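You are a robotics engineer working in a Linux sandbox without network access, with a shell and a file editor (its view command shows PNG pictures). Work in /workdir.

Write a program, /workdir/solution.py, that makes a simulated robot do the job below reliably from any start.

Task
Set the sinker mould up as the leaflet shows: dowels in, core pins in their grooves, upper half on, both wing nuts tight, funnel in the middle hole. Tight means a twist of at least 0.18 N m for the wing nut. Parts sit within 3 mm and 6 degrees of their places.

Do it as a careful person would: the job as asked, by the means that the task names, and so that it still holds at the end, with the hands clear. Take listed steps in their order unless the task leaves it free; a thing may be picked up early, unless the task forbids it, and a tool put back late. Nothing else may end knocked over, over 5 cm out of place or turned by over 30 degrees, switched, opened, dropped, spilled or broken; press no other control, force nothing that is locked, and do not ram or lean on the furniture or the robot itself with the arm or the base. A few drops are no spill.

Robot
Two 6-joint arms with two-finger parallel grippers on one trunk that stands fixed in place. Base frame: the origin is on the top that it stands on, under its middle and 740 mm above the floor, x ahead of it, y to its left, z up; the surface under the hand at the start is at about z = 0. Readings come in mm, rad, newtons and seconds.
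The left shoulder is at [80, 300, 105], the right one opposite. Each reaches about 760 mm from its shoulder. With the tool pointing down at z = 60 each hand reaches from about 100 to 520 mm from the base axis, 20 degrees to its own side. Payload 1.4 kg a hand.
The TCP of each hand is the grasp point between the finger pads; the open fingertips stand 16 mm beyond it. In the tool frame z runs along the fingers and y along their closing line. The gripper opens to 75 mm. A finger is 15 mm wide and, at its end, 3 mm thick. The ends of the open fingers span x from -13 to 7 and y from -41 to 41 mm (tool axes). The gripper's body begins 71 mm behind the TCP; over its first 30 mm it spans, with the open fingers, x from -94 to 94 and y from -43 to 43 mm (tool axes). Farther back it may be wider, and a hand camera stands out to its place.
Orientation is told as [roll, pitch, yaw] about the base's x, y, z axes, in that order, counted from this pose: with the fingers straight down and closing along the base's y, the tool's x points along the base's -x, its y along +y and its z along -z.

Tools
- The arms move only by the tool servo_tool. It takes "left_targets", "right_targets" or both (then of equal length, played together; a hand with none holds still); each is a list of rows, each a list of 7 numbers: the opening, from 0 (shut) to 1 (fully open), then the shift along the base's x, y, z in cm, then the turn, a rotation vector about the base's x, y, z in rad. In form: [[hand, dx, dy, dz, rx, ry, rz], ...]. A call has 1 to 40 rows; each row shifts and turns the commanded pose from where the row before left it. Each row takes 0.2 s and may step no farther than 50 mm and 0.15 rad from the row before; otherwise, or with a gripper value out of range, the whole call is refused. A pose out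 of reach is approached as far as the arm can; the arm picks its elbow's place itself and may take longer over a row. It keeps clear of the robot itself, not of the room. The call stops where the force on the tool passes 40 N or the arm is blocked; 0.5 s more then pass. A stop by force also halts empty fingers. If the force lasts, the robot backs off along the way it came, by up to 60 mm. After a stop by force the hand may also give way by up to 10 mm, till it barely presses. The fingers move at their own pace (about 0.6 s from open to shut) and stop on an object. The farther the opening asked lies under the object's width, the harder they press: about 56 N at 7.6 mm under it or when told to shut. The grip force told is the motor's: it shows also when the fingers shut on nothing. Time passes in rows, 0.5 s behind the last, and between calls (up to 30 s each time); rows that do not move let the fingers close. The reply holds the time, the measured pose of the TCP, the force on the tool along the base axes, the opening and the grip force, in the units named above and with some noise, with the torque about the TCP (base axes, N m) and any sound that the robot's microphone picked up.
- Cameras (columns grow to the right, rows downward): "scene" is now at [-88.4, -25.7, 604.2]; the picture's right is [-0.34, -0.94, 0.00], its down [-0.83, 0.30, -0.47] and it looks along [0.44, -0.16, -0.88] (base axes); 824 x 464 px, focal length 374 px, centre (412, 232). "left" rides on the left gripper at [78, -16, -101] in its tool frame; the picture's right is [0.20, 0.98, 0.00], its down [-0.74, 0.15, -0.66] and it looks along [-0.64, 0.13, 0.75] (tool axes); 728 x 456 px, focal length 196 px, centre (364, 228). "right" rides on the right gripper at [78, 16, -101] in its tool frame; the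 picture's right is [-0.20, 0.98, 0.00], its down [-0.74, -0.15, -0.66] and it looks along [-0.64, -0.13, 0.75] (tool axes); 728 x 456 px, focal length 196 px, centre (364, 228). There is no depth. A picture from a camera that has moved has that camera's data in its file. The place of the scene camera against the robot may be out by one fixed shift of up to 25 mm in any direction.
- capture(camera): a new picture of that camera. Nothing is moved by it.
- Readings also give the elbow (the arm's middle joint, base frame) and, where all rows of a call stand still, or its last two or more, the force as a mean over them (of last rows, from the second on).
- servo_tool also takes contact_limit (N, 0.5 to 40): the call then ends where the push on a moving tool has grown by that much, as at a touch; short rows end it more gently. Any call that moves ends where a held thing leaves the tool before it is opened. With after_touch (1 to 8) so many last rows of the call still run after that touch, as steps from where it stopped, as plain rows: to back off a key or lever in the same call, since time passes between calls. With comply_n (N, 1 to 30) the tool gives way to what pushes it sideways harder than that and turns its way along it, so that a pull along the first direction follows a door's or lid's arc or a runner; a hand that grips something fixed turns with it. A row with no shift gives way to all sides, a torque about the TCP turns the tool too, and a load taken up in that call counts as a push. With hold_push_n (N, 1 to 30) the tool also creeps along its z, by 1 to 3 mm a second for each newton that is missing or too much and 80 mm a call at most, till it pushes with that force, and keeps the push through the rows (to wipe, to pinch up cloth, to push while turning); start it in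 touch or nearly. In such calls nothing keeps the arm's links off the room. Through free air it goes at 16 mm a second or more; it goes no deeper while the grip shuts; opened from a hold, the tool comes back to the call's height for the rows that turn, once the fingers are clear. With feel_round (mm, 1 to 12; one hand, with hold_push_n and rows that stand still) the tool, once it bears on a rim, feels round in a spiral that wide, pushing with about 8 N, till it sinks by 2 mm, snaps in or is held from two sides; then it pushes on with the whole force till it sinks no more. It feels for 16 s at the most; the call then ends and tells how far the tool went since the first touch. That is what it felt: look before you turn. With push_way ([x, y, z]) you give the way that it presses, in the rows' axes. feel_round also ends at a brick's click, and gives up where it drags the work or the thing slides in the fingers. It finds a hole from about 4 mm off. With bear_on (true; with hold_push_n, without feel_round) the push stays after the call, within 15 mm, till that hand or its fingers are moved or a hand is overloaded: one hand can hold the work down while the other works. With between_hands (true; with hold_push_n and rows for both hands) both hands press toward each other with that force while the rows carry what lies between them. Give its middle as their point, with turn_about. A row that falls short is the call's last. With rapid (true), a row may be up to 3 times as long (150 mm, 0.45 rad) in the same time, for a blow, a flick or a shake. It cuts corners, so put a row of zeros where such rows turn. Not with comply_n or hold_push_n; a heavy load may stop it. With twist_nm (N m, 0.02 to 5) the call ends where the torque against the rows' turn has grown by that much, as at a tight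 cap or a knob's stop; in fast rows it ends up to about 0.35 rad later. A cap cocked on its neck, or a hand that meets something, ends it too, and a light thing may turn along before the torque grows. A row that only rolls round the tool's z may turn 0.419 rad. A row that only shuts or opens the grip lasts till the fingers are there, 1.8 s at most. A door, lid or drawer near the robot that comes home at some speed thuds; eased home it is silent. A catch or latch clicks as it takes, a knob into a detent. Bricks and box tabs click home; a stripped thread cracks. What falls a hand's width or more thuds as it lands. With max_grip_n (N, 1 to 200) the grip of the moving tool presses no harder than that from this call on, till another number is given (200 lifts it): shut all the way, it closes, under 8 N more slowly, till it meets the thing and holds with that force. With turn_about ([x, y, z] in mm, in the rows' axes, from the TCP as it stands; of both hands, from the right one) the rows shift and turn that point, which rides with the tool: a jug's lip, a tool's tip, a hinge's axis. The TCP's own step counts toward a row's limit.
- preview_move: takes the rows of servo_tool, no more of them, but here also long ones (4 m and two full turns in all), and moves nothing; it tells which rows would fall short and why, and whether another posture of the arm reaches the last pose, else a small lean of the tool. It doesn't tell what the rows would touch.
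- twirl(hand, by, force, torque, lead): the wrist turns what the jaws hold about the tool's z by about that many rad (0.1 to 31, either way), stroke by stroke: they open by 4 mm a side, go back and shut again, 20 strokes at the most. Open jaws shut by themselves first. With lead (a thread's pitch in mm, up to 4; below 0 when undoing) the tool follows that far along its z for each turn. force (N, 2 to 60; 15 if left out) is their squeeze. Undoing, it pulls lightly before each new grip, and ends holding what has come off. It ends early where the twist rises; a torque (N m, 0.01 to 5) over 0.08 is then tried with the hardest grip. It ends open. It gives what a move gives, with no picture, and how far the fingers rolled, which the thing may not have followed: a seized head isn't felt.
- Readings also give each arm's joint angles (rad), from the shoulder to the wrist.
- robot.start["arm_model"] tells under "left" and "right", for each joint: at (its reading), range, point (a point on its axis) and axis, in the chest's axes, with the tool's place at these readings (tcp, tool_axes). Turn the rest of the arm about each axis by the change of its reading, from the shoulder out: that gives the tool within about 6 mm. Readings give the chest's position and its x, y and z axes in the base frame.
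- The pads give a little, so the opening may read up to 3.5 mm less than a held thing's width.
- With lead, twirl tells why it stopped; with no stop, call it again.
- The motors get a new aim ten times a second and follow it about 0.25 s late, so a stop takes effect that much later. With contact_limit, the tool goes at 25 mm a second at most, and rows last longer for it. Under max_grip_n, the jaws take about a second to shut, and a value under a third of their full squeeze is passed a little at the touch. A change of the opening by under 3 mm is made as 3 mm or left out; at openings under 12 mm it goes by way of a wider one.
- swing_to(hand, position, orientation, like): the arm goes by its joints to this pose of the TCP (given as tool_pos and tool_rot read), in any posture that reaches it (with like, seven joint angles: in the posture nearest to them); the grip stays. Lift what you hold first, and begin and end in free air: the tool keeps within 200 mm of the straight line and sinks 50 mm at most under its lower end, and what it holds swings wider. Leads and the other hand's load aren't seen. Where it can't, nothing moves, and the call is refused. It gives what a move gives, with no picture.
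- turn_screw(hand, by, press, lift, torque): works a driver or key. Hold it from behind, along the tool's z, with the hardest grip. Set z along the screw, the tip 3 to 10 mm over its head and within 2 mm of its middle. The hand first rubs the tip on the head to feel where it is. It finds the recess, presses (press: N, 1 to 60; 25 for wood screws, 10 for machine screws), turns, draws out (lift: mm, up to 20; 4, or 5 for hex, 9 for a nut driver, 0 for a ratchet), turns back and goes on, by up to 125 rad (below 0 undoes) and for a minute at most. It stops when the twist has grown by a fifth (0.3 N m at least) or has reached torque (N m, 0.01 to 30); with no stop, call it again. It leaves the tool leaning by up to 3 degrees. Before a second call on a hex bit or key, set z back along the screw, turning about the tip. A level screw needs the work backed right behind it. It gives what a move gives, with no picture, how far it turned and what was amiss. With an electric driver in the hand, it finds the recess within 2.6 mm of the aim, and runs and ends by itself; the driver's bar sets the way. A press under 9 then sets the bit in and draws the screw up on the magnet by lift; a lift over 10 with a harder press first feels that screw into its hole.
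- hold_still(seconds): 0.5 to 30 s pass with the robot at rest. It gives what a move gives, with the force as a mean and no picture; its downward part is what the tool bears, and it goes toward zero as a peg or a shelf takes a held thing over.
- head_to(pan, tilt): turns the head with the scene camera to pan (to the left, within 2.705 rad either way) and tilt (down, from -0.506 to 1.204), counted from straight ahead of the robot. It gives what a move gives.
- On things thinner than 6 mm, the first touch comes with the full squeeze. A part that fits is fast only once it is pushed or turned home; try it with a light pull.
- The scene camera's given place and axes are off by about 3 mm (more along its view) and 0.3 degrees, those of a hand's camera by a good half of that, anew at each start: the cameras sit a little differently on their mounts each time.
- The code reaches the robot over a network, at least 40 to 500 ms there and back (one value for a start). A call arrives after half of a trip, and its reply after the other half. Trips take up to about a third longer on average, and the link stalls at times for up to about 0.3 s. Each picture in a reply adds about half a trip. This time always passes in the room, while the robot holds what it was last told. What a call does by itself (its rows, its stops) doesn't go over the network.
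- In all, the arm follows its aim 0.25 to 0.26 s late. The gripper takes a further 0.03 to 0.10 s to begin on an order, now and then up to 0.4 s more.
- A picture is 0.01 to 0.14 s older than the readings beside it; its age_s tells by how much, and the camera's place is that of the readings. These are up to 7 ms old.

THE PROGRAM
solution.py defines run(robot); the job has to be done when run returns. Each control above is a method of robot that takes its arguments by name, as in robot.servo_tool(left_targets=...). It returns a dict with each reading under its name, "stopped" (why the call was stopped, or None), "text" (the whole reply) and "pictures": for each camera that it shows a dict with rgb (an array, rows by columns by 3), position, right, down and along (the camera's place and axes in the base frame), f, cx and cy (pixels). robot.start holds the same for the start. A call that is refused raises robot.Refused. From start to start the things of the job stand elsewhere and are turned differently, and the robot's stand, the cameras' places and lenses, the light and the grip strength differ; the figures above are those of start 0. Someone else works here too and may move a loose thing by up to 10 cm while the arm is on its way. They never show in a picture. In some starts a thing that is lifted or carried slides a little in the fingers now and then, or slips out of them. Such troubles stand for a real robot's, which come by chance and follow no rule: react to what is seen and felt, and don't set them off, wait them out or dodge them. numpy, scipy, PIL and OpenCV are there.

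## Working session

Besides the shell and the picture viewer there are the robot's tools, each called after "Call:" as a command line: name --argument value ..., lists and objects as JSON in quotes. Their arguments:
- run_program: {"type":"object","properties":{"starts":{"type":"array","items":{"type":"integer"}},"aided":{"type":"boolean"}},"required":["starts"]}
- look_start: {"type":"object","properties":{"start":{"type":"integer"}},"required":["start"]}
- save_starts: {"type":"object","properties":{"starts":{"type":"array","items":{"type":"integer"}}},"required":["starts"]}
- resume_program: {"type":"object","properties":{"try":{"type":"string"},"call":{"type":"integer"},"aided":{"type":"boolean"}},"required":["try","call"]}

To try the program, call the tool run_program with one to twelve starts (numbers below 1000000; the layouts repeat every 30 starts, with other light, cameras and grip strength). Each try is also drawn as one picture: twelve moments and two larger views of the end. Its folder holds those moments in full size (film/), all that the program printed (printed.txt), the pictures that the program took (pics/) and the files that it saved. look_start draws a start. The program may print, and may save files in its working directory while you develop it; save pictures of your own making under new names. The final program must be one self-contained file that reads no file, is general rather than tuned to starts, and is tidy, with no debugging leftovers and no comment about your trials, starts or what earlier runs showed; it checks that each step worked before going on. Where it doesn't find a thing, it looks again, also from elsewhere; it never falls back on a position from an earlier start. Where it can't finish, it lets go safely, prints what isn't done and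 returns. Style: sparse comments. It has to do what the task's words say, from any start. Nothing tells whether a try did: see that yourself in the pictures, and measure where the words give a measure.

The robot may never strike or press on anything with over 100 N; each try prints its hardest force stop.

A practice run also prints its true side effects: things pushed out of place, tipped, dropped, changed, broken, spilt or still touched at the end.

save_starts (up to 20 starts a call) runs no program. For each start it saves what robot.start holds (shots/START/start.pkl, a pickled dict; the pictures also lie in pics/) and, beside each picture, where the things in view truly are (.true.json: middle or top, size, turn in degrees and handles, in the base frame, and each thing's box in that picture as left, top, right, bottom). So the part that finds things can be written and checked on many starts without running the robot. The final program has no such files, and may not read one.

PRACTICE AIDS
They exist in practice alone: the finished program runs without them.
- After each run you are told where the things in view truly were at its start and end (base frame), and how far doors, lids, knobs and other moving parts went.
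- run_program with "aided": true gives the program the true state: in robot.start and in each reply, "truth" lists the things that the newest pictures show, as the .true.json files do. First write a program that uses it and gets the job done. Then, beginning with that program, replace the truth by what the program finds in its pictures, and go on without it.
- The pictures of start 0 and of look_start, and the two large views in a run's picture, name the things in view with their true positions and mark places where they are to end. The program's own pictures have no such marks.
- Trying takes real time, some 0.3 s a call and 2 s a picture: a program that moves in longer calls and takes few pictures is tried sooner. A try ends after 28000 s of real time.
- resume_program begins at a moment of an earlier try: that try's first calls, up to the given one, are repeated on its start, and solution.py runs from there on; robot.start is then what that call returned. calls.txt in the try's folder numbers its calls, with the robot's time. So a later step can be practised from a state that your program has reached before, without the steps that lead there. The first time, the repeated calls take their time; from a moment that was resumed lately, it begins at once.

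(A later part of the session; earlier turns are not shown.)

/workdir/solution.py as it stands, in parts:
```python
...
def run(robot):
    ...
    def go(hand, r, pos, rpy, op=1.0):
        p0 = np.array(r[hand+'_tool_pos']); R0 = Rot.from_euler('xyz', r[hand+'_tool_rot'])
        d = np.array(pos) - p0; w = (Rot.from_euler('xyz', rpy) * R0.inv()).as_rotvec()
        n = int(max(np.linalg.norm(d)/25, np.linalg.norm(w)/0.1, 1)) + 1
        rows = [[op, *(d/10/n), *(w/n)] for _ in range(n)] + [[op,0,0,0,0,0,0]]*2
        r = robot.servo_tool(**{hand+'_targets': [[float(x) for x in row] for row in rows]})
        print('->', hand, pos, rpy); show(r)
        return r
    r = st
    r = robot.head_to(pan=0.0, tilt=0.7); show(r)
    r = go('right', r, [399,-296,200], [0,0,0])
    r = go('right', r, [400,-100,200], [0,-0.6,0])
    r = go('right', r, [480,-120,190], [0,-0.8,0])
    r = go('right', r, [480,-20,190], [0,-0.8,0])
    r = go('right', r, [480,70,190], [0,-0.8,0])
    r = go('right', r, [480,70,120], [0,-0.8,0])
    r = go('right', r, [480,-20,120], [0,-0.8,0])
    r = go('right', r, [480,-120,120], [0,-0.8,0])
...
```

Call:
run_program --starts '[0]' --aided true

```text
start 0: the program ran to its end; ended at 42 s after 23 calls; force stops 0; side effects: none; picture: runs/004_start0/film.png
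truly, at the start (base frame, mm): core pin middle [267.0, 210.0, 28.0], turned -90.0 degrees; core pin middle [267.0, 160.0, 28.0], turned -90.0 degrees; core pin middle [382.0, 210.0, 28.0], turned -90.0 degrees; core pin middle [382.0, 160.0, 28.0], turned -90.0 degrees; steel dowel middle [355.0, -141.0, 28.0], turned 32.0 degrees; steel dowel middle [220.0, -281.0, 6.0], turned 180.0 degrees; upper mould half middle [405.0, 0.0, 30.0], turned -90.0 degrees; pouring funnel middle [306.0, -172.0, 33.0], turned 29.0 degrees; wing nut middle [357.0, -291.0, 8.0], turned -91.0 degrees; wing nut middle [299.0, -241.0, 22.0], turned -115.0 degrees; casting board middle [340.0, 0.0, 14.0], turned -90.0 degrees; sinker mould middle [266.0, 0.0, 49.0], turned -90.0 degrees; mould leaflet middle [622.0, -29.0, 133.0], turned -88.0 degrees
truly, at the end (base frame, mm): core pin middle [267.0, 210.0, 28.0], turned -90.0 degrees; core pin middle [267.0, 160.0, 28.0], turned -90.0 degrees; core pin middle [382.0, 210.0, 28.0], turned -90.0 degrees; core pin middle [382.0, 160.0, 28.0], turned -90.0 degrees; steel dowel middle [355.0, -141.0, 28.0], turned 32.0 degrees; steel dowel middle [220.0, -281.0, 6.0], turned 180.0 degrees; upper mould half middle [405.0, 0.0, 30.0], turned -90.0 degrees; pouring funnel middle [306.0, -172.0, 33.0], turned 29.0 degrees; wing nut middle [357.0, -291.0, 8.0], turned -91.0 degrees; wing nut middle [299.0, -241.0, 22.0], turned -115.0 degrees; casting board middle [340.0, 0.0, 14.0], turned -90.0 degrees; sinker mould middle [266.0, 0.0, 49.0], turned -90.0 degrees; mould leaflet middle [622.0, -29.0, 133.0], turned -88.0 degrees
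_tool_rot: [-0.005, -0.012, 0.0]
left_contact_force: [0.1, 0.1, 0.3]
left_mean force: [0.83, 0.53, 0.73]
left_torque: [-0.01, 0.0, -0.02]
left_finger_gap: 74.9
left_grip_force: 0.0
left_joint angles: [0.403, 0.117, 0.0, 1.948, 1.065, 1.571, 0.405]
left_elbow: [106.9, 280.0, 367.1]
right_tool_pos: [321.2, -181.2, 83.0]
right_tool_rot: [0.007, 0.005, 0.0]
right_contact_force: [1.1, 0.4, 0.5]
right_mean force: [1.35, 0.4, 0.59]
right_torque: [0.0, 0.04, -0.03]
right_finger_gap: 74.9
right_grip_force: 0.1
right_joint angles: [0.368, 0.227, 0.0, 1.74, 1.176, 1.564, 0.368]
right_elbow: [133.9, -270.9, 362.0]
left joints allow a turn about the tool's z of: [2.618, -1.571]
chest position: [-0.1, -0.1, 105.0]
chest axes: [[1.0, 0.0, 0.0], [0.0, 1.0, 0.0], [0.0, 0.0, 1.0]]
head pan, tilt: [0.0, 0.7] []
-> left [290, 185, 120] [0, 0, 0]
t: 40.4
left_tool_pos: [290.7, 184.0, 116.1]
left_tool_rot: [0.003, 0.0, -0.003]
left_contact_force: [0.7, 0.5, -0.7]
left_mean force: [-1.27, 1.43, -1.1]
left_torque: [-0.05, -0.03, 0.0]
left_finger_gap: 74.9
left_grip_force: 0.0
left_joint angles: [0.403, 0.099, 0.0, 1.756, 1.286, 1.574, 0.398]
left_elbow: [103.3, 282.0, 368.1]
right_tool_pos: [321.2, -181.2, 83.0]
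right_tool_rot: [0.007, 0.005, 0.0]
right_contact_force: [0.8, 0.0, 0.0]
right_mean force: [0.89, 0.61, 0.38]
right_torque: [0.02, 0.04, 0.01]
right_finger_gap: 74.9
right_grip_force: 0.0
right_joint angles: [0.368, 0.227, 0.0, 1.74, 1.176, 1.564, 0.368]
right_elbow: [133.9, -270.9, 362.0]
left joints allow a turn about the tool's z of: [2.618, -1.745]
chest position: [-0.1, -0.1, 105.0]
chest axes: [[1.0, 0.0, 0.0], [0.0, 1.0, 0.0], [0.0, 0.0, 1.0]]
head pan, tilt: [0.0, 0.7] []
taken ['left']
t: 42.3
left_tool_pos: [290.8, 183.9, 116.1]
left_tool_rot: [0.003, -0.002, -0.003]
left_contact_force: [-0.4, 1.3, -1.3]
left_mean force: [-0.4, 0.2, -0.68]
left_torque: [-0.05, -0.04, 0.0]
left_finger_gap: 74.9
left_grip_force: 0.0
left_joint angles: [0.403, 0.101, 0.0, 1.756, 1.285, 1.574, 0.398]
left_elbow: [103.3, 282.0, 368.1]
right_tool_pos: [321.2, -181.2, 83.0]
right_tool_rot: [0.007, 0.005, 0.0]
right_contact_force: [0.5, -1.0, 0.0]
right_mean force: [1.24, 0.06, 0.5]
right_torque: [0.0, 0.08, 0.0]
right_finger_gap: 74.9
right_grip_force: 0.2
right_joint angles: [0.368, 0.227, 0.0, 1.74, 1.176, 1.564, 0.368]
right_elbow: [133.9, -270.9, 362.0]
chest position: [-0.1, -0.1, 105.0]
chest axes: [[1.0, 0.0, 0.0], [0.0, 1.0, 0.0], [0.0, 0.0, 1.0]]
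head pan, tilt: [0.0, 0.7] []
```

```bash
cd /workdir; ls runs/004_start0 runs/004_start0/*/; head -c 3000 runs/004_start0/printed.txt; cat runs/004_start0/calls.txt | head; grep -E "^->|_tool_pos|_tool_rot" runs/004_start0/printed.txt | awk '/^->/{h=$2; print} $1 ~ h"_tool"{print "    "$0}'
sed -i "s/        print('->', hand, pos, rpy); show(r)/        print('->', hand, pos, rpy, r[hand+'_tool_pos'], r[hand+'_tool_rot']); c = robot.capture(camera=hand); print(list(c.keys()), c['text'])/" solution.py
sed -i "s/r = robot.head_to(pan=0.0, tilt=0.7); show(r)/r = robot.head_to(pan=0.0, tilt=0.7); robot.capture(camera='scene')/; s/; show(r)$//" solution.py
```

```text
runs/004_start0:
calls.txt
film
film.png
pics
printed.txt
solution.py

runs/004_start0/film/:
00_0s.png
01_5s.png
02_5s.png
03_11s.png
04_16s.png
05_22s.png
06_22s.png
07_29s.png
08_35s.png
09_40s.png
10_40s.png
11_42s.png

runs/004_start0/pics/:
000_left.json
000_left.png
000_right.json
000_right.png
000_scene.json
000_scene.png
029_left.json
029_left.png
dict_keys(['stopped', 'text', 't', 'left_tool_pos', 'left_tool_rot', 'left_contact_force', 'left_torque', 'left_finger_gap', 'left_grip_force', 'left_joint angles', 'left_elbow', 'right_tool_pos', 'right_tool_rot', 'right_contact_force', 'right_torque', 'right_finger_gap', 'right_grip_force', 'right_joint angles', 'right_elbow', 'chest position', 'chest axes', 'head pan, tilt', 'truth', 'pictures', 'arm_model'])
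['Refused', 'start']
t: 1.4
left_tool_pos: [398.9, 296.4, 112.0]
left_tool_rot: [-0.005, 0.012, 0.002]
left_contact_force: [-0.4, 0.2, 0.5]
left_torque: [0.0, 0.02, -0.01]
left_finger_gap: 74.9
left_grip_force: 0.0
left_joint angles: [0.007, 0.445, 0.0, 1.333, 1.375, 1.566, 0.009]
left_elbow: [193.8, 299.3, 343.1]
right_tool_pos: [399.3, -296.4, 118.8]
right_tool_rot: [0.005, 0.03, -0.002]
right_contact_force: [-0.1, -0.5, 0.5]
right_torque: [0.0, 0.0, -0.01]
right_finger_gap: 74.9
right_grip_force: 0.0
right_joint angles: [0.007, 0.466, 0.0, 1.279, 1.426, 1.566, 0.007]
right_elbow: [198.0, -299.1, 341.0]
chest position: [-0.1, -0.1, 105.0]
chest axes: [[1.0, 0.0, 0.0], [0.0, 1.0, 0.0], [0.0, 0.0, 1.0]]
head pan, tilt: [0.0, 0.7] []
-> right [399, -296, 200] [0, 0, 0]
t: 2.5
left_tool_pos: [398.9, 296.4, 112.0]
left_tool_rot: [-0.005, 0.012, 0.002]
left_contact_force: [-0.6, 0.0, -0.3]
left_torque: [-0.02, -0.02, 0.02]
left_finger_gap: 74.9
left_grip_force: 0.0
left_joint angles: [0.007, 0.445, 0.0, 1.333, 1.375, 1.566, 0.009]
left_elbow: [193.8, 299.3, 343.1]
right_tool_pos: [398.5, -295.9, 144.9]
right_tool_rot: [0.005, 0.019, 0.0]
right_contact_force: [0.1, -0.3, -0.5]
right_torque: [-0.02, -0.05, 0.02]
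right_finger_gap: 74.9
right_grip_force: 0.0
right_joint angles: [0.009, 0.466, 0.0, 1.173, 1.522, 1.566, 0.009]
right_elbow: [198.0, -299.1, 341.0]
right hand out of reach, approached as far as the arm can: row 2 (row 2: joint 4 at its end (1 is at the shoulder); short by 11.0 mm and 0.0 rad)
right joints allow a turn about the tool's z of: [2.094, -2.094]
chest position: [-0.1, -0.1, 105.0]
chest axes: [[1.0, 0.0, 0.0], [0.0, 1.0, 0.0], [0.0, 0.0, 1.0]]
head pan, tilt: [0.0, 0.7] []
-> right [400, -100, 200] [0, -0.6, 0]
t: 5.3
left_tool_pos: [398.9, 296.4, 112.0]
left_tool_rot: [-0.005, 0.012, 0.002]
left_contact_force: [-0.1, 0.4, -0.6]
left_mean force: [-0.1, 0.1, -0.04]
left_torque: [0.03, 0.02, 0.03]
left_finger_gap: 74.9
left_grip_force: 0.1
left_joint angles: [0.007, 0.445, 0.0, 1.333, 1.375, 1.566, 0.009]
left_elbow: [193.8, 299.3, 343.1]
right_tool_pos: [398.5, -99.2, 201.5]
right_tool_rot: [-0.004, -0.592, 0.002]
right_contact_force: [-0.2, 0.1, 0.1]
right_mean force: [0.79, 0.33, 0.42]
right_torque: [-0.02, 0.01, 0.0]
right_finger_gap: 74.9
right_grip_force: 0.0
right_joint angles: [0.62, 0.18, 0.0, 1.374, 1.089, 1.902, 0.534]
right_elbow: [114.9, -260.9, 364.9]
right joints allow a turn about the tool's z of: [1.571, -2.618]
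chest position: [-0.1, -0.1, 105.0]
chest axes: [[1.0, 0.0, 0.0], [0.0, 1.0, 0.0], [0.0, 0.0, 1.0]]1 1.4 s head_to
2 2.5 s servo_tool
3 5.3 s servo_tool
4 7.2 s servo_tool
5 9.1 s servo_tool
6 10.6 s servo_tool
7 12.3 s servo_tool
8 14.2 s servo_tool
9 16.0 s servo_tool
10 18.7 s servo_tool
    left_tool_pos: [398.9, 296.4, 112.0]
    left_tool_rot: [-0.005, 0.012, 0.002]
    right_tool_pos: [399.3, -296.4, 118.8]
    right_tool_rot: [0.005, 0.03, -0.002]
-> right [399, -296, 200] [0, 0, 0]
    right_tool_pos: [398.5, -295.9, 144.9]
    right_tool_rot: [0.005, 0.019, 0.0]
-> right [400, -100, 200] [0, -0.6, 0]
    right_tool_pos: [398.5, -99.2, 201.5]
    right_tool_rot: [-0.004, -0.592, 0.002]
-> right [480, -120, 190] [0, -0.8, 0]
    right_tool_pos: [480.0, -118.9, 193.6]
    right_tool_rot: [0.005, -0.815, -0.002]
-> right [480, -20, 190] [0, -0.8, 0]
    right_tool_pos: [481.4, -22.4, 189.0]
    right_tool_rot: [0.003, -0.801, 0.0]
-> right [480, 70, 190] [0, -0.8, 0]
    right_tool_pos: [481.6, 56.7, 190.6]
    right_tool_rot: [0.009, -0.803, -0.004]
-> right [480, 70, 120] [0, -0.8, 0]
    right_tool_pos: [478.3, 70.4, 113.4]
    right_tool_rot: [-0.021, -0.785, 0.013]
-> right [480, -20, 120] [0, -0.8, 0]
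    right_tool_pos: [480.5, -22.6, 120.0]
    right_tool_rot: [-0.001, -0.807, -0.011]
-> right [480, -120, 120] [0, -0.8, 0]
    right_tool_pos: [481.0, -119.6, 121.1]
    right_tool_rot: [0.004, -0.798, 0.002]
-> right [330, -60, 140] [0, 0, 0]
    right_tool_pos: [330.4, -62.0, 144.2]
    right_tool_rot: [0.002, -0.014, 0.003]
-> right [330, 0, 110] [0, 0, 0]
    right_tool_pos: [329.6, 0.1, 109.7]
    right_tool_rot: [0.003, 0.009, -0.002]
-> right [280, -70, 110] [0, 0, 0]
    right_tool_pos: [279.8, -67.6, 107.9]
    right_tool_rot: [-0.002, 0.011, -0.003]
-> right [280, 70, 110] [0, 0, 0]
    right_tool_pos: [279.8, 67.3, 109.8]
    right_tool_rot: [0.016, -0.012, 0.0]
-> right [440, 0, 80] [0, 0, 0]
    right_tool_pos: [286.7, 64.3, 108.0]
    right_tool_rot: [0.012, -0.011, 0.0]
-> right [400, -200, 120] [0, 0, 0]
    right_tool_pos: [404.6, -203.4, 118.3]
    right_tool_rot: [-0.008, -0.011, 0.002]
-> right [370, -285, 45] [0, 0, 0]
    right_tool_pos: [368.0, -282.0, 43.0]
    right_tool_rot: [-0.004, 0.019, 0.0]
-> right [370, -285, 100] [0, 0, 0]
    right_tool_pos: [368.8, -285.4, 99.2]
    right_tool_rot: [0.001, -0.005, -0.002]
-> right [320, -180, 80] [0, 0, 0]
    right_tool_pos: [321.3, -181.2, 83.1]
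    right_tool_rot: [0.007, 0.005, 0.0]
-> left [300, 200, 120] [0, 0, 0]
    left_tool_pos: [299.9, 202.0, 119.0]
    left_tool_rot: [-0.002, 0.014, 0.002]
-> left [290, 185, 60] [0, 0, 0]
    left_tool_pos: [290.3, 182.5, 63.4]
    left_tool_rot: [-0.005, -0.012, 0.0]
-> left [290, 185, 120] [0, 0, 0]
    left_tool_pos: [290.7, 184.0, 116.1]
    left_tool_rot: [0.003, 0.0, -0.003]
    left_tool_pos: [290.8, 183.9, 116.1]
    left_tool_rot: [0.003, -0.002, -0.003]
```

Call:
run_program --starts '[0]' --aided true

```text
start 0: the program ran to its end; ended at 48 s after 44 calls; force stops 0; side effects: none; picture: runs/005_start0/film.png
truly, at the start (base frame, mm): core pin middle [267.0, 210.0, 28.0], turned -90.0 degrees; core pin middle [267.0, 160.0, 28.0], turned -90.0 degrees; core pin middle [382.0, 210.0, 28.0], turned -90.0 degrees; core pin middle [382.0, 160.0, 28.0], turned -90.0 degrees; steel dowel middle [355.0, -141.0, 28.0], turned 32.0 degrees; steel dowel middle [220.0, -281.0, 6.0], turned 180.0 degrees; upper mould half middle [405.0, 0.0, 30.0], turned -90.0 degrees; pouring funnel middle [306.0, -172.0, 33.0], turned 29.0 degrees; wing nut middle [357.0, -291.0, 8.0], turned -91.0 degrees; wing nut middle [299.0, -241.0, 22.0], turned -115.0 degrees; casting board middle [340.0, 0.0, 14.0], turned -90.0 degrees; sinker mould middle [266.0, 0.0, 49.0], turned -90.0 degrees; mould leaflet middle [622.0, -29.0, 133.0], turned -88.0 degrees
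truly, at the end (base frame, mm): core pin middle [267.0, 210.0, 28.0], turned -90.0 degrees; core pin middle [267.0, 160.0, 28.0], turned -90.0 degrees; core pin middle [382.0, 210.0, 28.0], turned -90.0 degrees; core pin middle [382.0, 160.0, 28.0], turned -90.0 degrees; steel dowel middle [355.0, -141.0, 28.0], turned 32.0 degrees; steel dowel middle [220.0, -281.0, 6.0], turned 180.0 degrees; upper mould half middle [405.0, 0.0, 30.0], turned -90.0 degrees; pouring funnel middle [306.0, -172.0, 33.0], turned 29.0 degrees; wing nut middle [357.0, -291.0, 8.0], turned -91.0 degrees; wing nut middle [299.0, -241.0, 22.0], turned -115.0 degrees; casting board middle [340.0, 0.0, 14.0], turned -90.0 degrees; sinker mould middle [266.0, 0.0, 49.0], turned -90.0 degrees; mould leaflet middle [622.0, -29.0, 133.0], turned -88.0 degrees
d', 'text', 'taken', 'truth', 'pictures'] taken
-> right [480, -120, 190] [0, -0.8, 0] [481.1, -118.5, 192.3] [0.009, -0.81, -0.007]
['stopped', 'text', 'taken', 'truth', 'pictures'] taken
-> right [480, -20, 190] [0, -0.8, 0] [481.6, -22.6, 188.5] [0.0, -0.803, 0.007]
['stopped', 'text', 'taken', 'truth', 'pictures'] taken
-> right [480, 70, 190] [0, -0.8, 0] [480.6, 57.4, 190.8] [0.012, -0.799, -0.009]
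['stopped', 'text', 'taken', 'truth', 'pictures'] taken
-> right [480, 70, 120] [0, -0.8, 0] [478.5, 69.6, 110.1] [-0.021, -0.791, 0.017]
['stopped', 'text', 'taken', 'truth', 'pictures'] taken
-> right [480, -20, 120] [0, -0.8, 0] [480.2, -21.9, 124.4] [-0.002, -0.804, -0.007]
['stopped', 'text', 'taken', 'truth', 'pictures'] taken
-> right [480, -120, 120] [0, -0.8, 0] [481.8, -120.2, 120.1] [0.004, -0.8, -0.007]
['stopped', 'text', 'taken', 'truth', 'pictures'] taken
-> right [330, -60, 140] [0, 0, 0] [331.5, -60.5, 143.6] [0.002, -0.016, 0.007]
['stopped', 'text', 'taken', 'truth', 'pictures'] taken
-> right [330, 0, 110] [0, 0, 0] [327.7, -2.0, 110.0] [0.0, 0.012, 0.0]
['stopped', 'text', 'taken', 'truth', 'pictures'] taken
-> right [280, -70, 110] [0, 0, 0] [280.3, -66.0, 107.0] [-0.003, 0.012, -0.003]
['stopped', 'text', 'taken', 'truth', 'pictures'] taken
-> right [280, 70, 110] [0, 0, 0] [279.0, 67.9, 110.7] [0.018, -0.014, -0.002]
['stopped', 'text', 'taken', 'truth', 'pictures'] taken
-> right [440, 0, 80] [0, 0, 0] [286.8, 65.6, 109.8] [0.019, -0.016, -0.001]
['stopped', 'text', 'taken', 'truth', 'pictures'] taken
-> right [400, -200, 120] [0, 0, 0] [404.2, -204.1, 118.9] [-0.011, -0.007, -0.007]
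['stopped', 'text', 'taken', 'truth', 'pictures'] taken
-> right [370, -285, 45] [0, 0, 0] [367.6, -282.2, 42.8] [-0.007, 0.018, 0.0]
['stopped', 'text', 'taken', 'truth', 'pictures'] taken
-> right [370, -285, 100] [0, 0, 0] [368.5, -285.5, 98.8] [0.003, 0.0, 0.005]
['stopped', 'text', 'taken', 'truth', 'pictures'] taken
-> right [320, -180, 80] [0, 0, 0] [322.6, -180.6, 82.2] [0.007, 0.002, -0.002]
['stopped', 'text', 'taken', 'truth', 'pictures'] taken
-> left [300, 200, 120] [0, 0, 0] [300.1, 201.7, 119.1] [-0.002, 0.011, 0.002]
['stopped', 'text', 'taken', 'truth', 'pictures'] taken
-> left [290, 185, 60] [0, 0, 0] [289.9, 182.8, 63.2] [-0.007, -0.008, 0.002]
['stopped', 'text', 'taken', 'truth', 'pictures'] taken
-> left [290, 185, 120] [0, 0, 0] [290.1, 183.8, 114.4] [0.004, 0.002, -0.003]
['stopped', 'text', 'taken', 'truth', 'pictures'] taken
```

```bash
cd /workdir; grep -E "reach|block|stop|near|clear" runs/004_start0/printed.txt; ls runs/005_start0/pics/ | tr '\n' ' '; python3 -c "
import cv2,numpy as np,glob
fs=sorted(glob.glob('runs/005_start0/pics/*_right.png'))[1:]
ims=[cv2.imread(f)[::-1,::-1] for f in fs]
cv2.imwrite('pics/m0.png',np.vstack([np.hstack(ims[2+i*2:2+i*2+2]) for i in range(3)]))
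"
```

```text
dict_keys(['stopped', 'text', 't', 'left_tool_pos', 'left_tool_rot', 'left_contact_force', 'left_torque', 'left_finger_gap', 'left_grip_force', 'left_joint angles', 'left_elbow', 'right_tool_pos', 'right_tool_rot', 'right_contact_force', 'right_torque', 'right_finger_gap', 'right_grip_force', 'right_joint angles', 'right_elbow', 'chest position', 'chest axes', 'head pan, tilt', 'truth', 'pictures', 'arm_model'])
right hand out of reach, approached as far as the arm can: row 2 (row 2: joint 4 at its end (1 is at the shoulder); short by 11.0 mm and 0.0 rad)
right hand out of reach, approached as far as the arm can: row 4 (row 4: the arm can't take that pose from this posture; short by 15.0 mm and 0.0 rad)
right hand out of reach, approached as far as the arm can: row 1 (row 1: joint 4 at its end (1 is at the shoulder); short by 11.0 mm and 0.0 rad)
000_left.json 000_left.png 000_right.json 000_right.png 000_scene.json 000_scene.png 002_scene.json 002_scene.png 004_right.json 004_right.png 006_right.json 006_right.png 009_right.json 009_right.png 011_right.json 011_right.png 013_right.json 013_right.png 016_right.json 016_right.png 018_right.json 018_right.png 020_right.json 020_right.png 023_right.json 023_right.png 025_right.json 025_right.png 027_right.json 027_right.png 030_right.json 030_right.png 032_right.json 032_right.png 034_right.json 034_right.png 037_right.json 037_right.png 039_right.json 039_right.png 042_right.json 042_right.png 044_left.json 044_left.png 046_left.json 046_left.png 049_left.json 049_left.png 050_left.json 050_left.png 
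```

View /workdir/pics/m0.png

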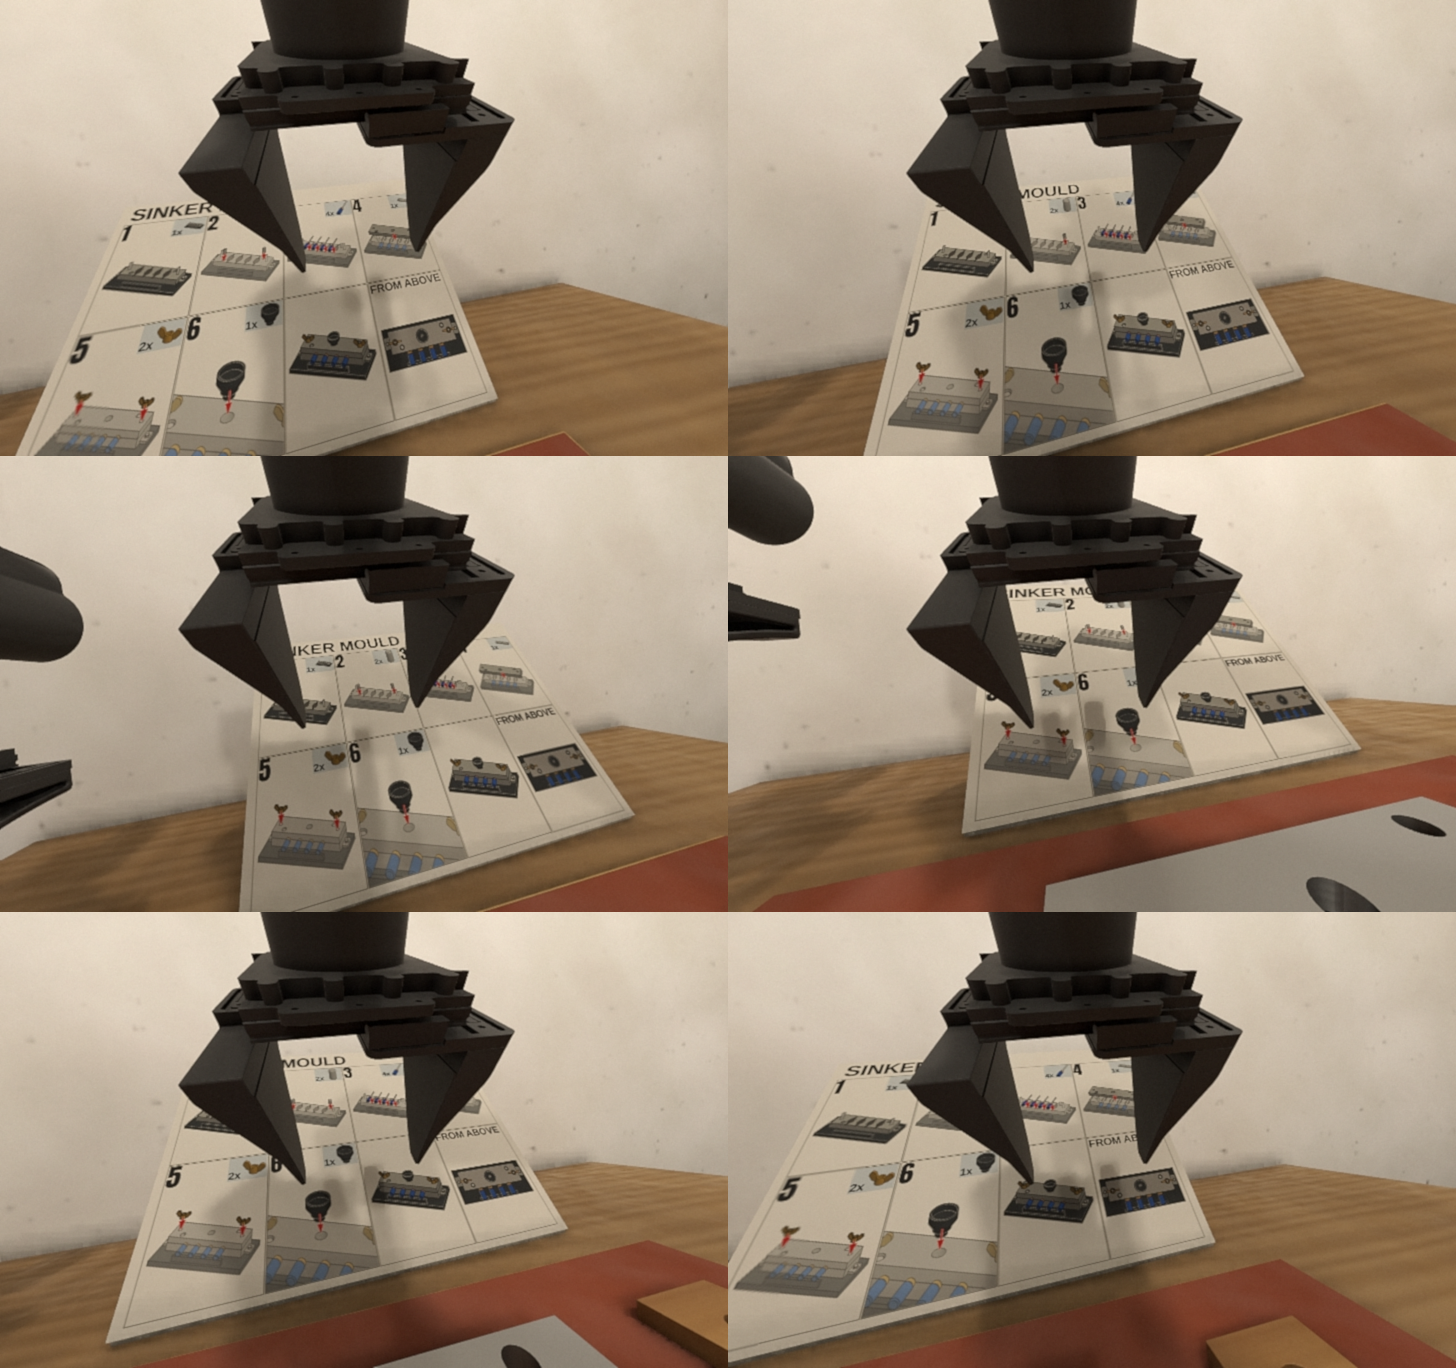

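```bash
cd /workdir; cat > mont.py <<'EOF'
import cv2,numpy as np,sys
def mont(fs,out,cols=2,crop=None,scale=1.0,flip=True):
    ims=[]
    for f in fs:
        im=cv2.imread(f) if isinstance(f,str) else f
        if flip and not (isinstance(f,str) and 'scene' in f): im=im[::-1,::-1]
        if crop: im=im[crop[1]:crop[3],crop[0]:crop[2]]
        im=cv2.resize(im,None,fx=scale,fy=scale,interpolation=cv2.INTER_CUBIC)
        if isinstance(f,str): cv2.putText(im,f.split('/')[-1][:-4],(4,14),0,0.5,(0,255,0),1)
        ims.append(im)
    h=max(i.shape[0] for i in ims); w=max(i.shape[1] for i in ims)
    ims=[cv2.copyMakeBorder(i,0,h-i.shape[0],0,w-i.shape[1],0) for i in ims]
    while len(ims)%cols: ims.append(np.zeros_like(ims[0]))
    cv2.imwrite(out,np.vstack([np.hstack(ims[i:i+cols]) for i in range(0,len(ims),cols)]))
EOF
python3 -c "
from mont import *
d='runs/005_start0/pics/'
mont([d+f'{i:03d}_right.png' for i in (23,25,27,30)],'pics/m0.png',crop=(100,180,628,456),scale=1.8)
mont([d+f'{i:03d}_right.png' for i in (34,37,39,42)]+[d+'046_left.png',d+'044_left.png'],'pics/m1.png',crop=(100,180,628,456),scale=1.8)
"
```

```text
(no output)
```

View /workdir/pics/m0.png

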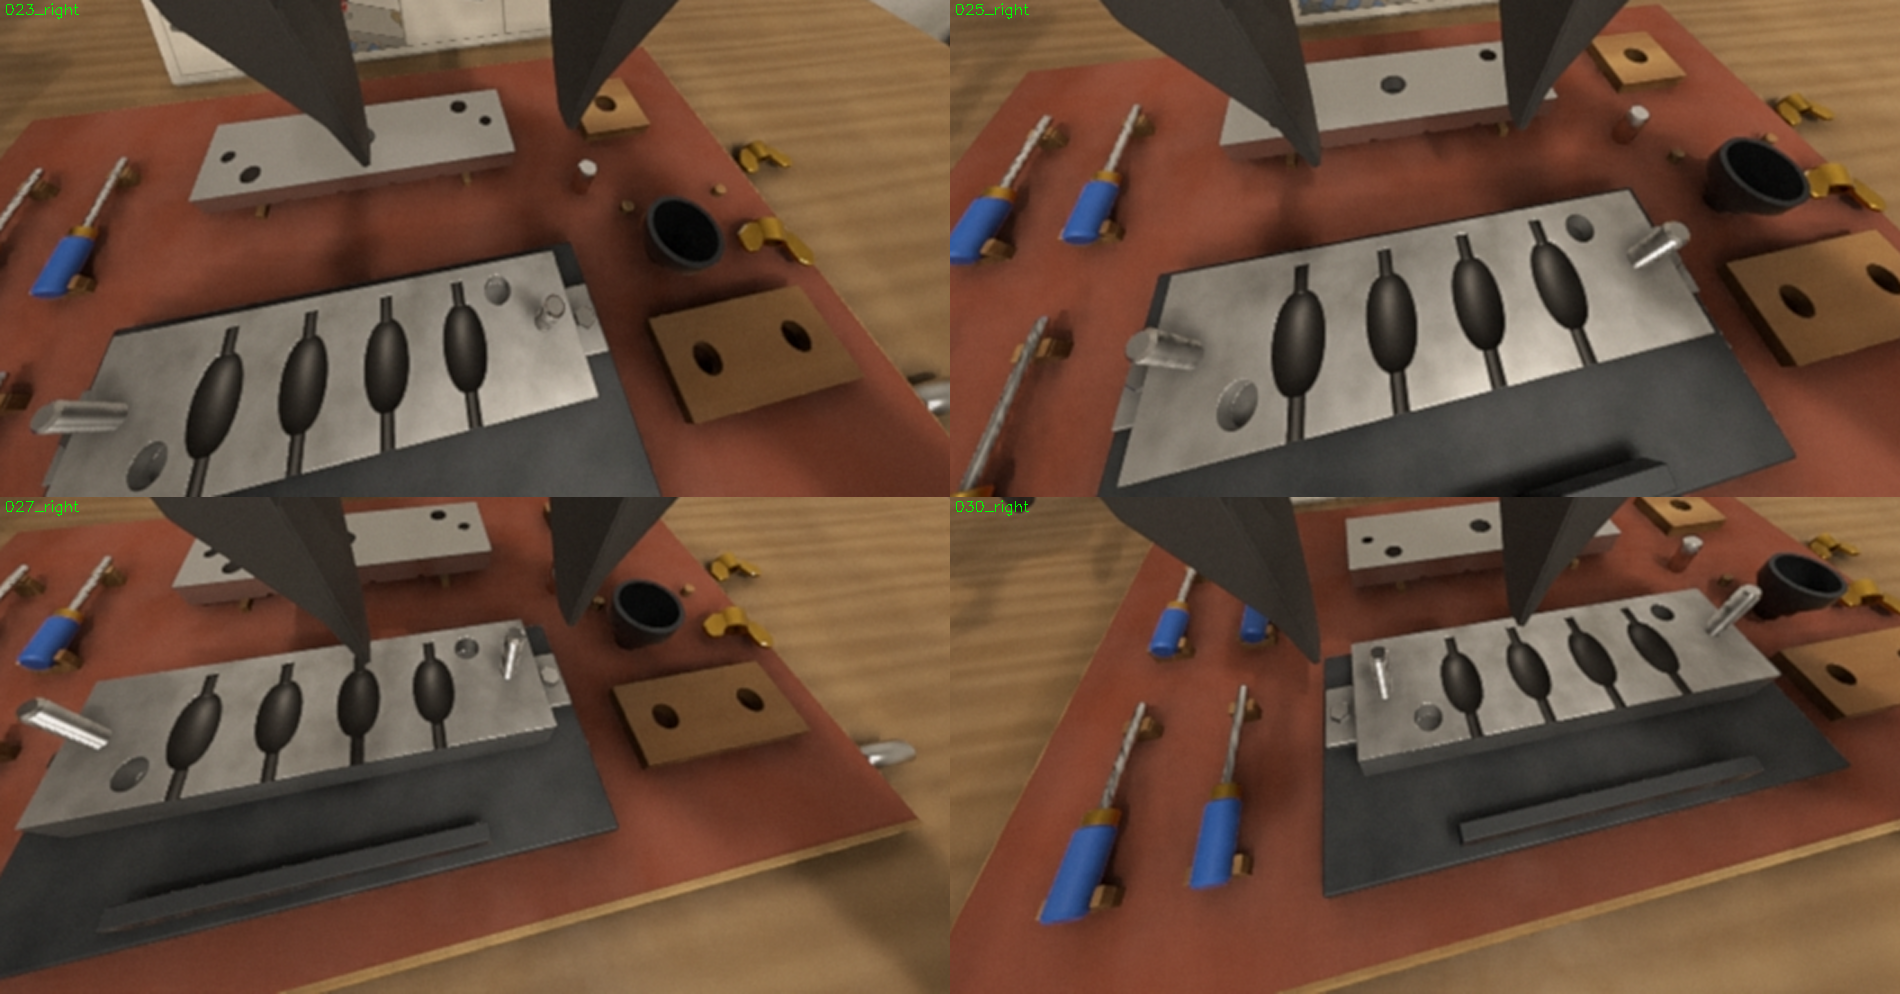

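View /workdir/pics/m1.png

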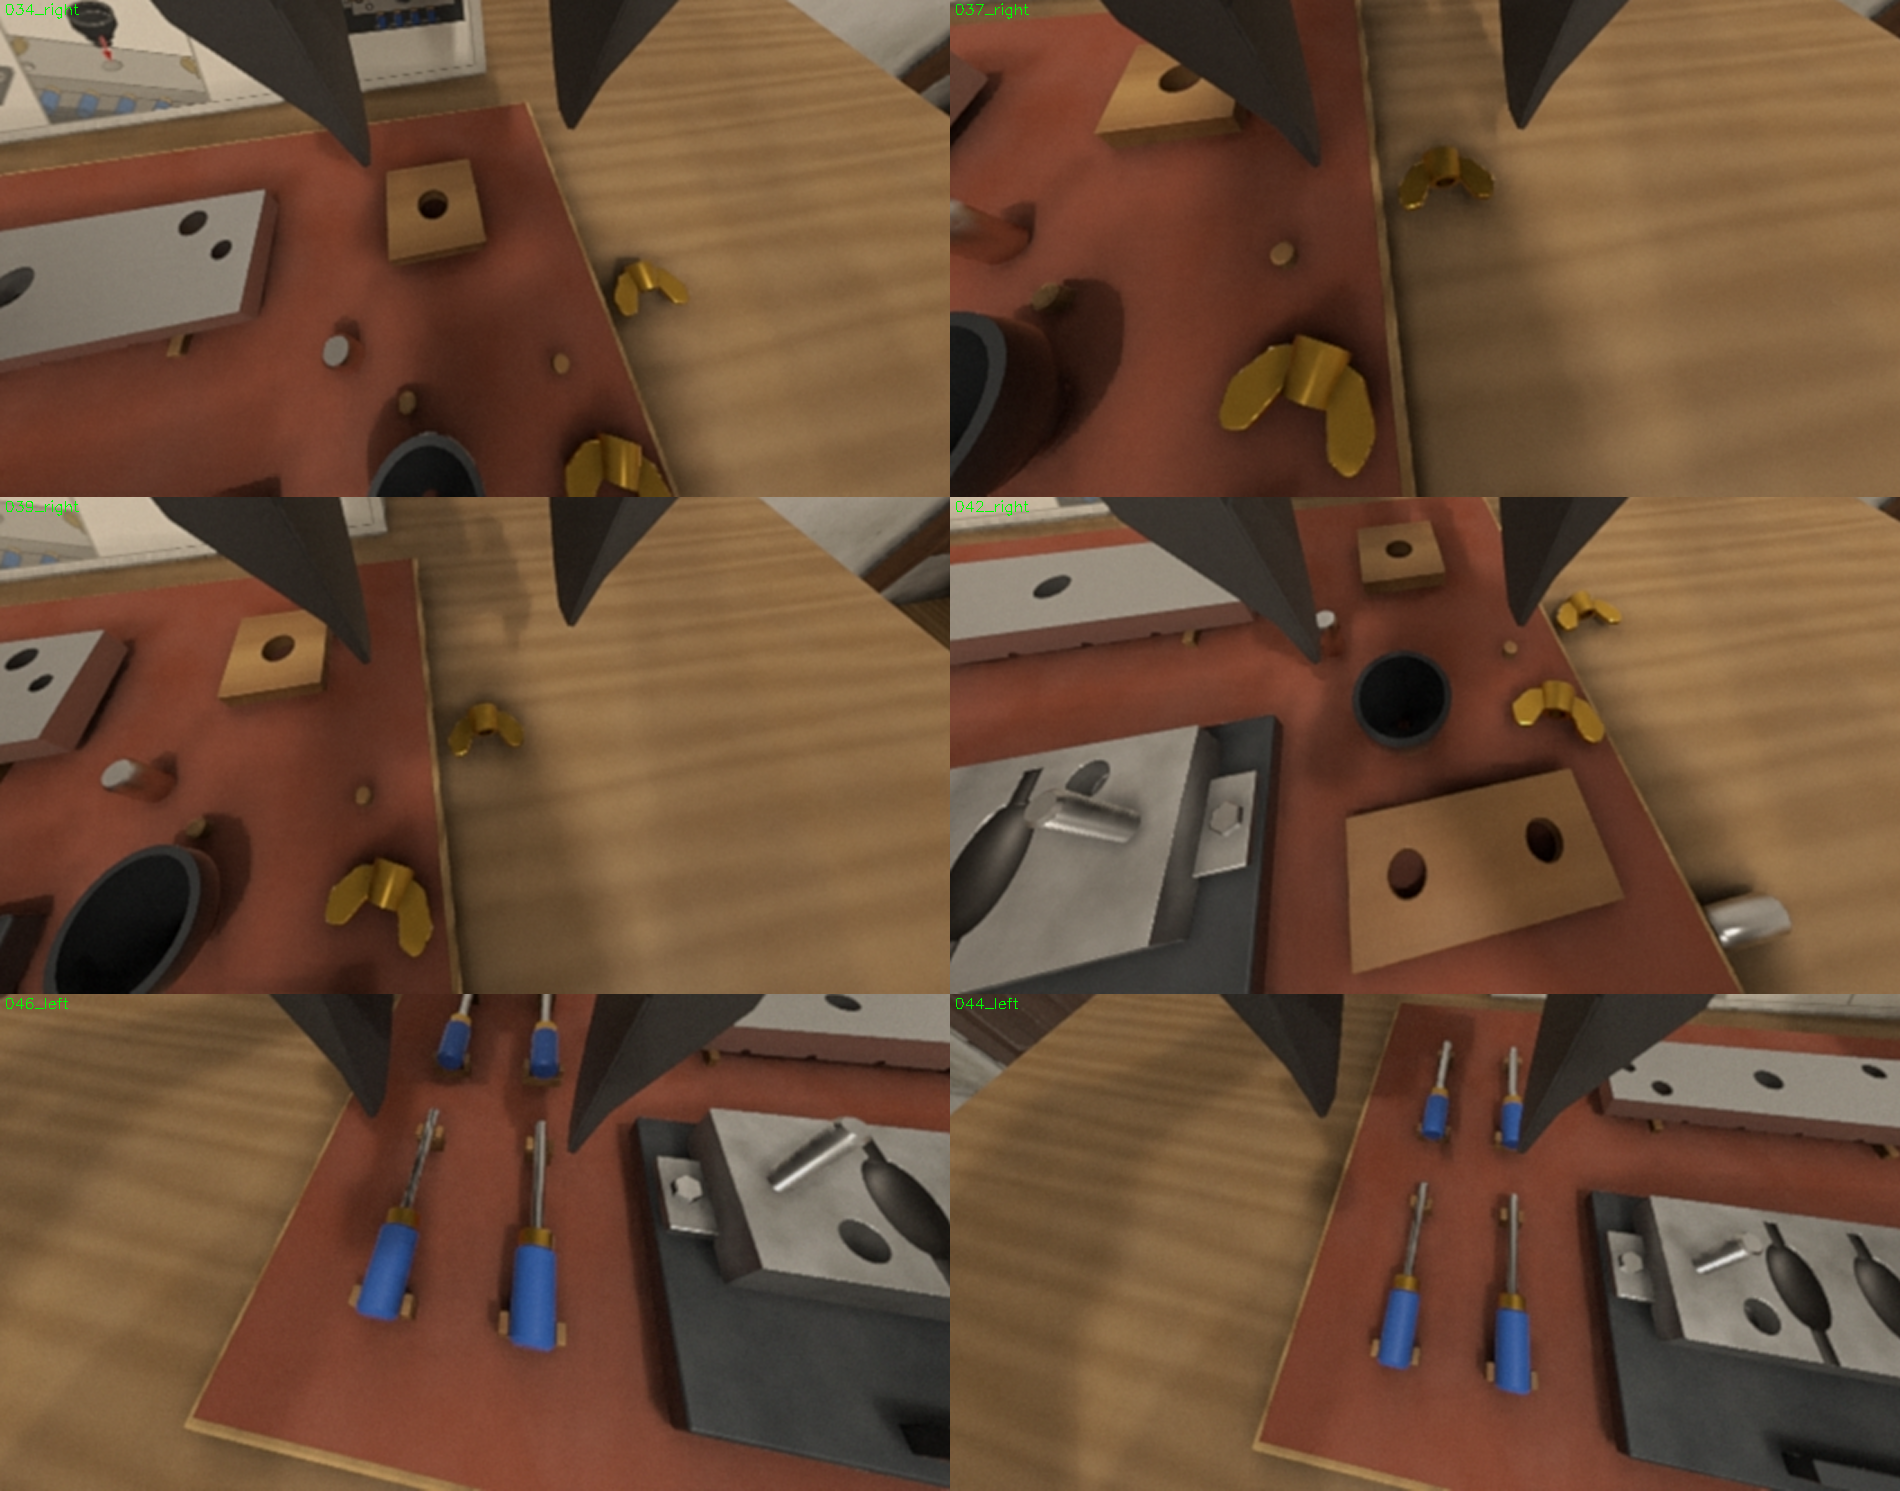

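```bash
cd /workdir
python3 -c "
import pickle,re,numpy as np
from scipy.spatial.transform import Rotation as Rot
np.set_printoptions(precision=3,suppress=True,linewidth=150)
st=pickle.load(open('shots/0/start.pkl','rb'))
txt=open('runs/004_start0/printed.txt').read()
def fk(m,q):
    T=np.eye(4)
    for i in range(7):
        if i==2: continue
        a=np.array(m['axis'][i]);a/=np.linalg.norm(a);p=np.array(m['point'][i])
        R=Rot.from_rotvec(a*(q[i]-m['at'][i])).as_matrix()
        A=np.eye(4);A[:3,:3]=R;A[:3,3]=p-R@p
        T=T@A
    B=np.eye(4);B[:3,:3]=np.array(m['tool_axes']).T;B[:3,3]=m['tcp']
    T=T@B;T[2,3]+=105
    return T
R0=np.diag([-1,1,-1.])
for h in ('right',):
    P=[eval(x) for x in re.findall(h+r'_tool_pos: (.*)',txt)]
    O=[eval(x) for x in re.findall(h+r'_tool_rot: (.*)',txt)]
    Q=[eval(x) for x in re.findall(h+r'_joint angles: (.*)',txt)]
    for p,o,q in zip(P,O,Q):
        T=fk(st['arm_model'][h],q)
        R=Rot.from_euler('xyz',o).as_matrix()@R0
        print(np.array(q),T[:3,3]-p,Rot.from_matrix(T[:3,:3]@R.T).as_rotvec())
for s in (0,1,2):
  st=pickle.load(open(f'shots/{s}/start.pkl','rb'))
  for h in ('left','right'):
    m=st['arm_model'][h]
    # express at canonical q
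    T=fk(m,[0,0,0,np.pi/2,0,np.pi/2,0]); print(h,T[:3].ravel())
    pic=st['pictures'][h]; R=Rot.from_euler('xyz',st[h+'_tool_rot']).as_matrix()@R0
    print('  cam',R.T@(pic['position']-st[h+'_tool_pos']),R.T@pic['right'],R.T@pic['down'],R.T@pic['along'],pic['f'])
"
```

```text
[0.007 0.466 0.    1.279 1.426 1.566 0.007] [-0.069 -0.121 -0.201] [-0.    -0.001  0.002]
[0.009 0.466 0.    1.173 1.522 1.566 0.009] [-0.055  0.138 -0.261] [-0.  0. -0.]
[0.62  0.18  0.    1.374 1.089 1.902 0.534] [-0.351  0.233 -0.265] [0.001 0.001 0.   ]
[0.501 0.208 0.    1.482 0.702 1.923 0.36 ] [-0.214 -0.011 -0.239] [0.    0.002 0.001]
[0.695 0.475 0.    1.119 0.876 2.046 0.524] [-0.002  0.227 -0.198] [-0.001  0.     0.001]
[0.819 0.904 0.    0.365 1.251 2.119 0.639] [-0.03   0.15   0.578] [ 0.001 -0.001  0.   ]
[0.843 0.796 0.    0.88  0.887 2.136 0.667] [ 0.149 -0.011 -0.409] [ 0.001 -0.    -0.   ]
[0.7   0.452 0.    1.429 0.593 2.063 0.538] [ 0.029  0.087 -0.128] [-0.001  0.001 -0.001]
[0.494 0.225 0.    1.74  0.442 1.911 0.358] [-0.391 -0.373 -0.151] [0.    0.002 0.   ]
[0.651 0.487 0.    1.138 1.504 1.578 0.648] [ 0.105 -0.019 -0.144] [-0. -0. -0.]
[0.759 0.681 0.    0.974 1.492 1.562 0.761] [ 0.331 -0.18  -0.236] [-0.     0.001 -0.   ]
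[0.719 0.314 0.    1.531 1.307 1.566 0.723] [-0.13 -0.33 -0.18] [-0.001 -0.    -0.001]
[0.948 0.756 0.    0.843 1.525 1.571 0.948] [-0.16  -0.189 -0.351] [-0.002  0.002 -0.   ]
[0.932 0.77  0.    0.827 1.529 1.571 0.932] [ 0.022  0.218 -0.577] [ 0.     0.002 -0.   ]
[0.25  0.504 0.    1.216 1.412 1.581 0.248] [0.34  0.884 0.007] [ 0.    -0.001 -0.   ]
[0.052 0.367 0.    1.723 1.073 1.573 0.052] [-0.41  -0.064 -0.35 ] [ 0.001  0.002 -0.   ]
[0.04  0.307 0.    1.571 1.258 1.569 0.042] [-0.323 -0.103  0.036] [ 0.001 -0.    -0.   ]
[0.368 0.227 0.    1.74  1.176 1.564 0.368] [ 0.539  0.354 -0.191] [-0.001 -0.001 -0.   ]
[0.368 0.227 0.    1.74  1.176 1.564 0.368] [ 0.539  0.354 -0.191] [-0.001 -0.001 -0.   ]
[0.368 0.227 0.    1.74  1.176 1.564 0.368] [ 0.639  0.354 -0.091] [-0.001 -0.001 -0.   ]
[0.368 0.227 0.    1.74  1.176 1.564 0.368] [ 0.639  0.354 -0.091] [-0.001 -0.001 -0.   ]
[0.368 0.227 0.    1.74  1.176 1.564 0.368] [ 0.639  0.354 -0.091] [-0.001 -0.001 -0.   ]
left [  0.     -0.      1.    565.257   0.      1.      0.    300.041  -1.      0.      0.    385.093]
  cam [  78.352  -15.552 -101.291] [ 0.202  0.979 -0.001] [-0.739  0.152 -0.656] [-0.642  0.133  0.755] 195.8
right [  -0.       0.       1.     565.299   -0.       1.      -0.    -300.015   -1.       0.       0.     384.992]
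  cam [  78.096   15.955 -100.924] [-0.202  0.979 -0.   ] [-0.739 -0.153 -0.657] [-0.643 -0.133  0.754] 195.8
left [ -0.      0.      1.    565.246  -0.      1.     -0.    300.038  -1.     -0.     -0.    384.939]
  cam [  77.786  -16.956 -101.354] [ 0.202  0.98  -0.   ] [-0.738  0.152 -0.657] [-0.643  0.133  0.754] 195.8
right [  -0.       0.       1.     565.336   -0.       1.       0.    -299.981   -1.      -0.      -0.     385.027]
  cam [  77.284   15.957 -101.196] [-0.204  0.979 -0.001] [-0.738 -0.154 -0.657] [-0.644 -0.134  0.754] 195.8
left [ -0.      0.      1.    565.331   0.      1.      0.    299.941  -1.     -0.     -0.    385.035]
  cam [  77.403  -16.765 -101.428] [ 0.204  0.979 -0.001] [-0.738  0.153 -0.657] [-0.644  0.134  0.754] 195.8
right [   0.       0.       1.     565.264    0.       1.      -0.    -300.016   -1.      -0.       0.     385.121]
  cam [  77.868   15.905 -101.032] [-0.202  0.979 -0.   ] [-0.738 -0.153 -0.658] [-0.644 -0.133  0.753] 195.8
```

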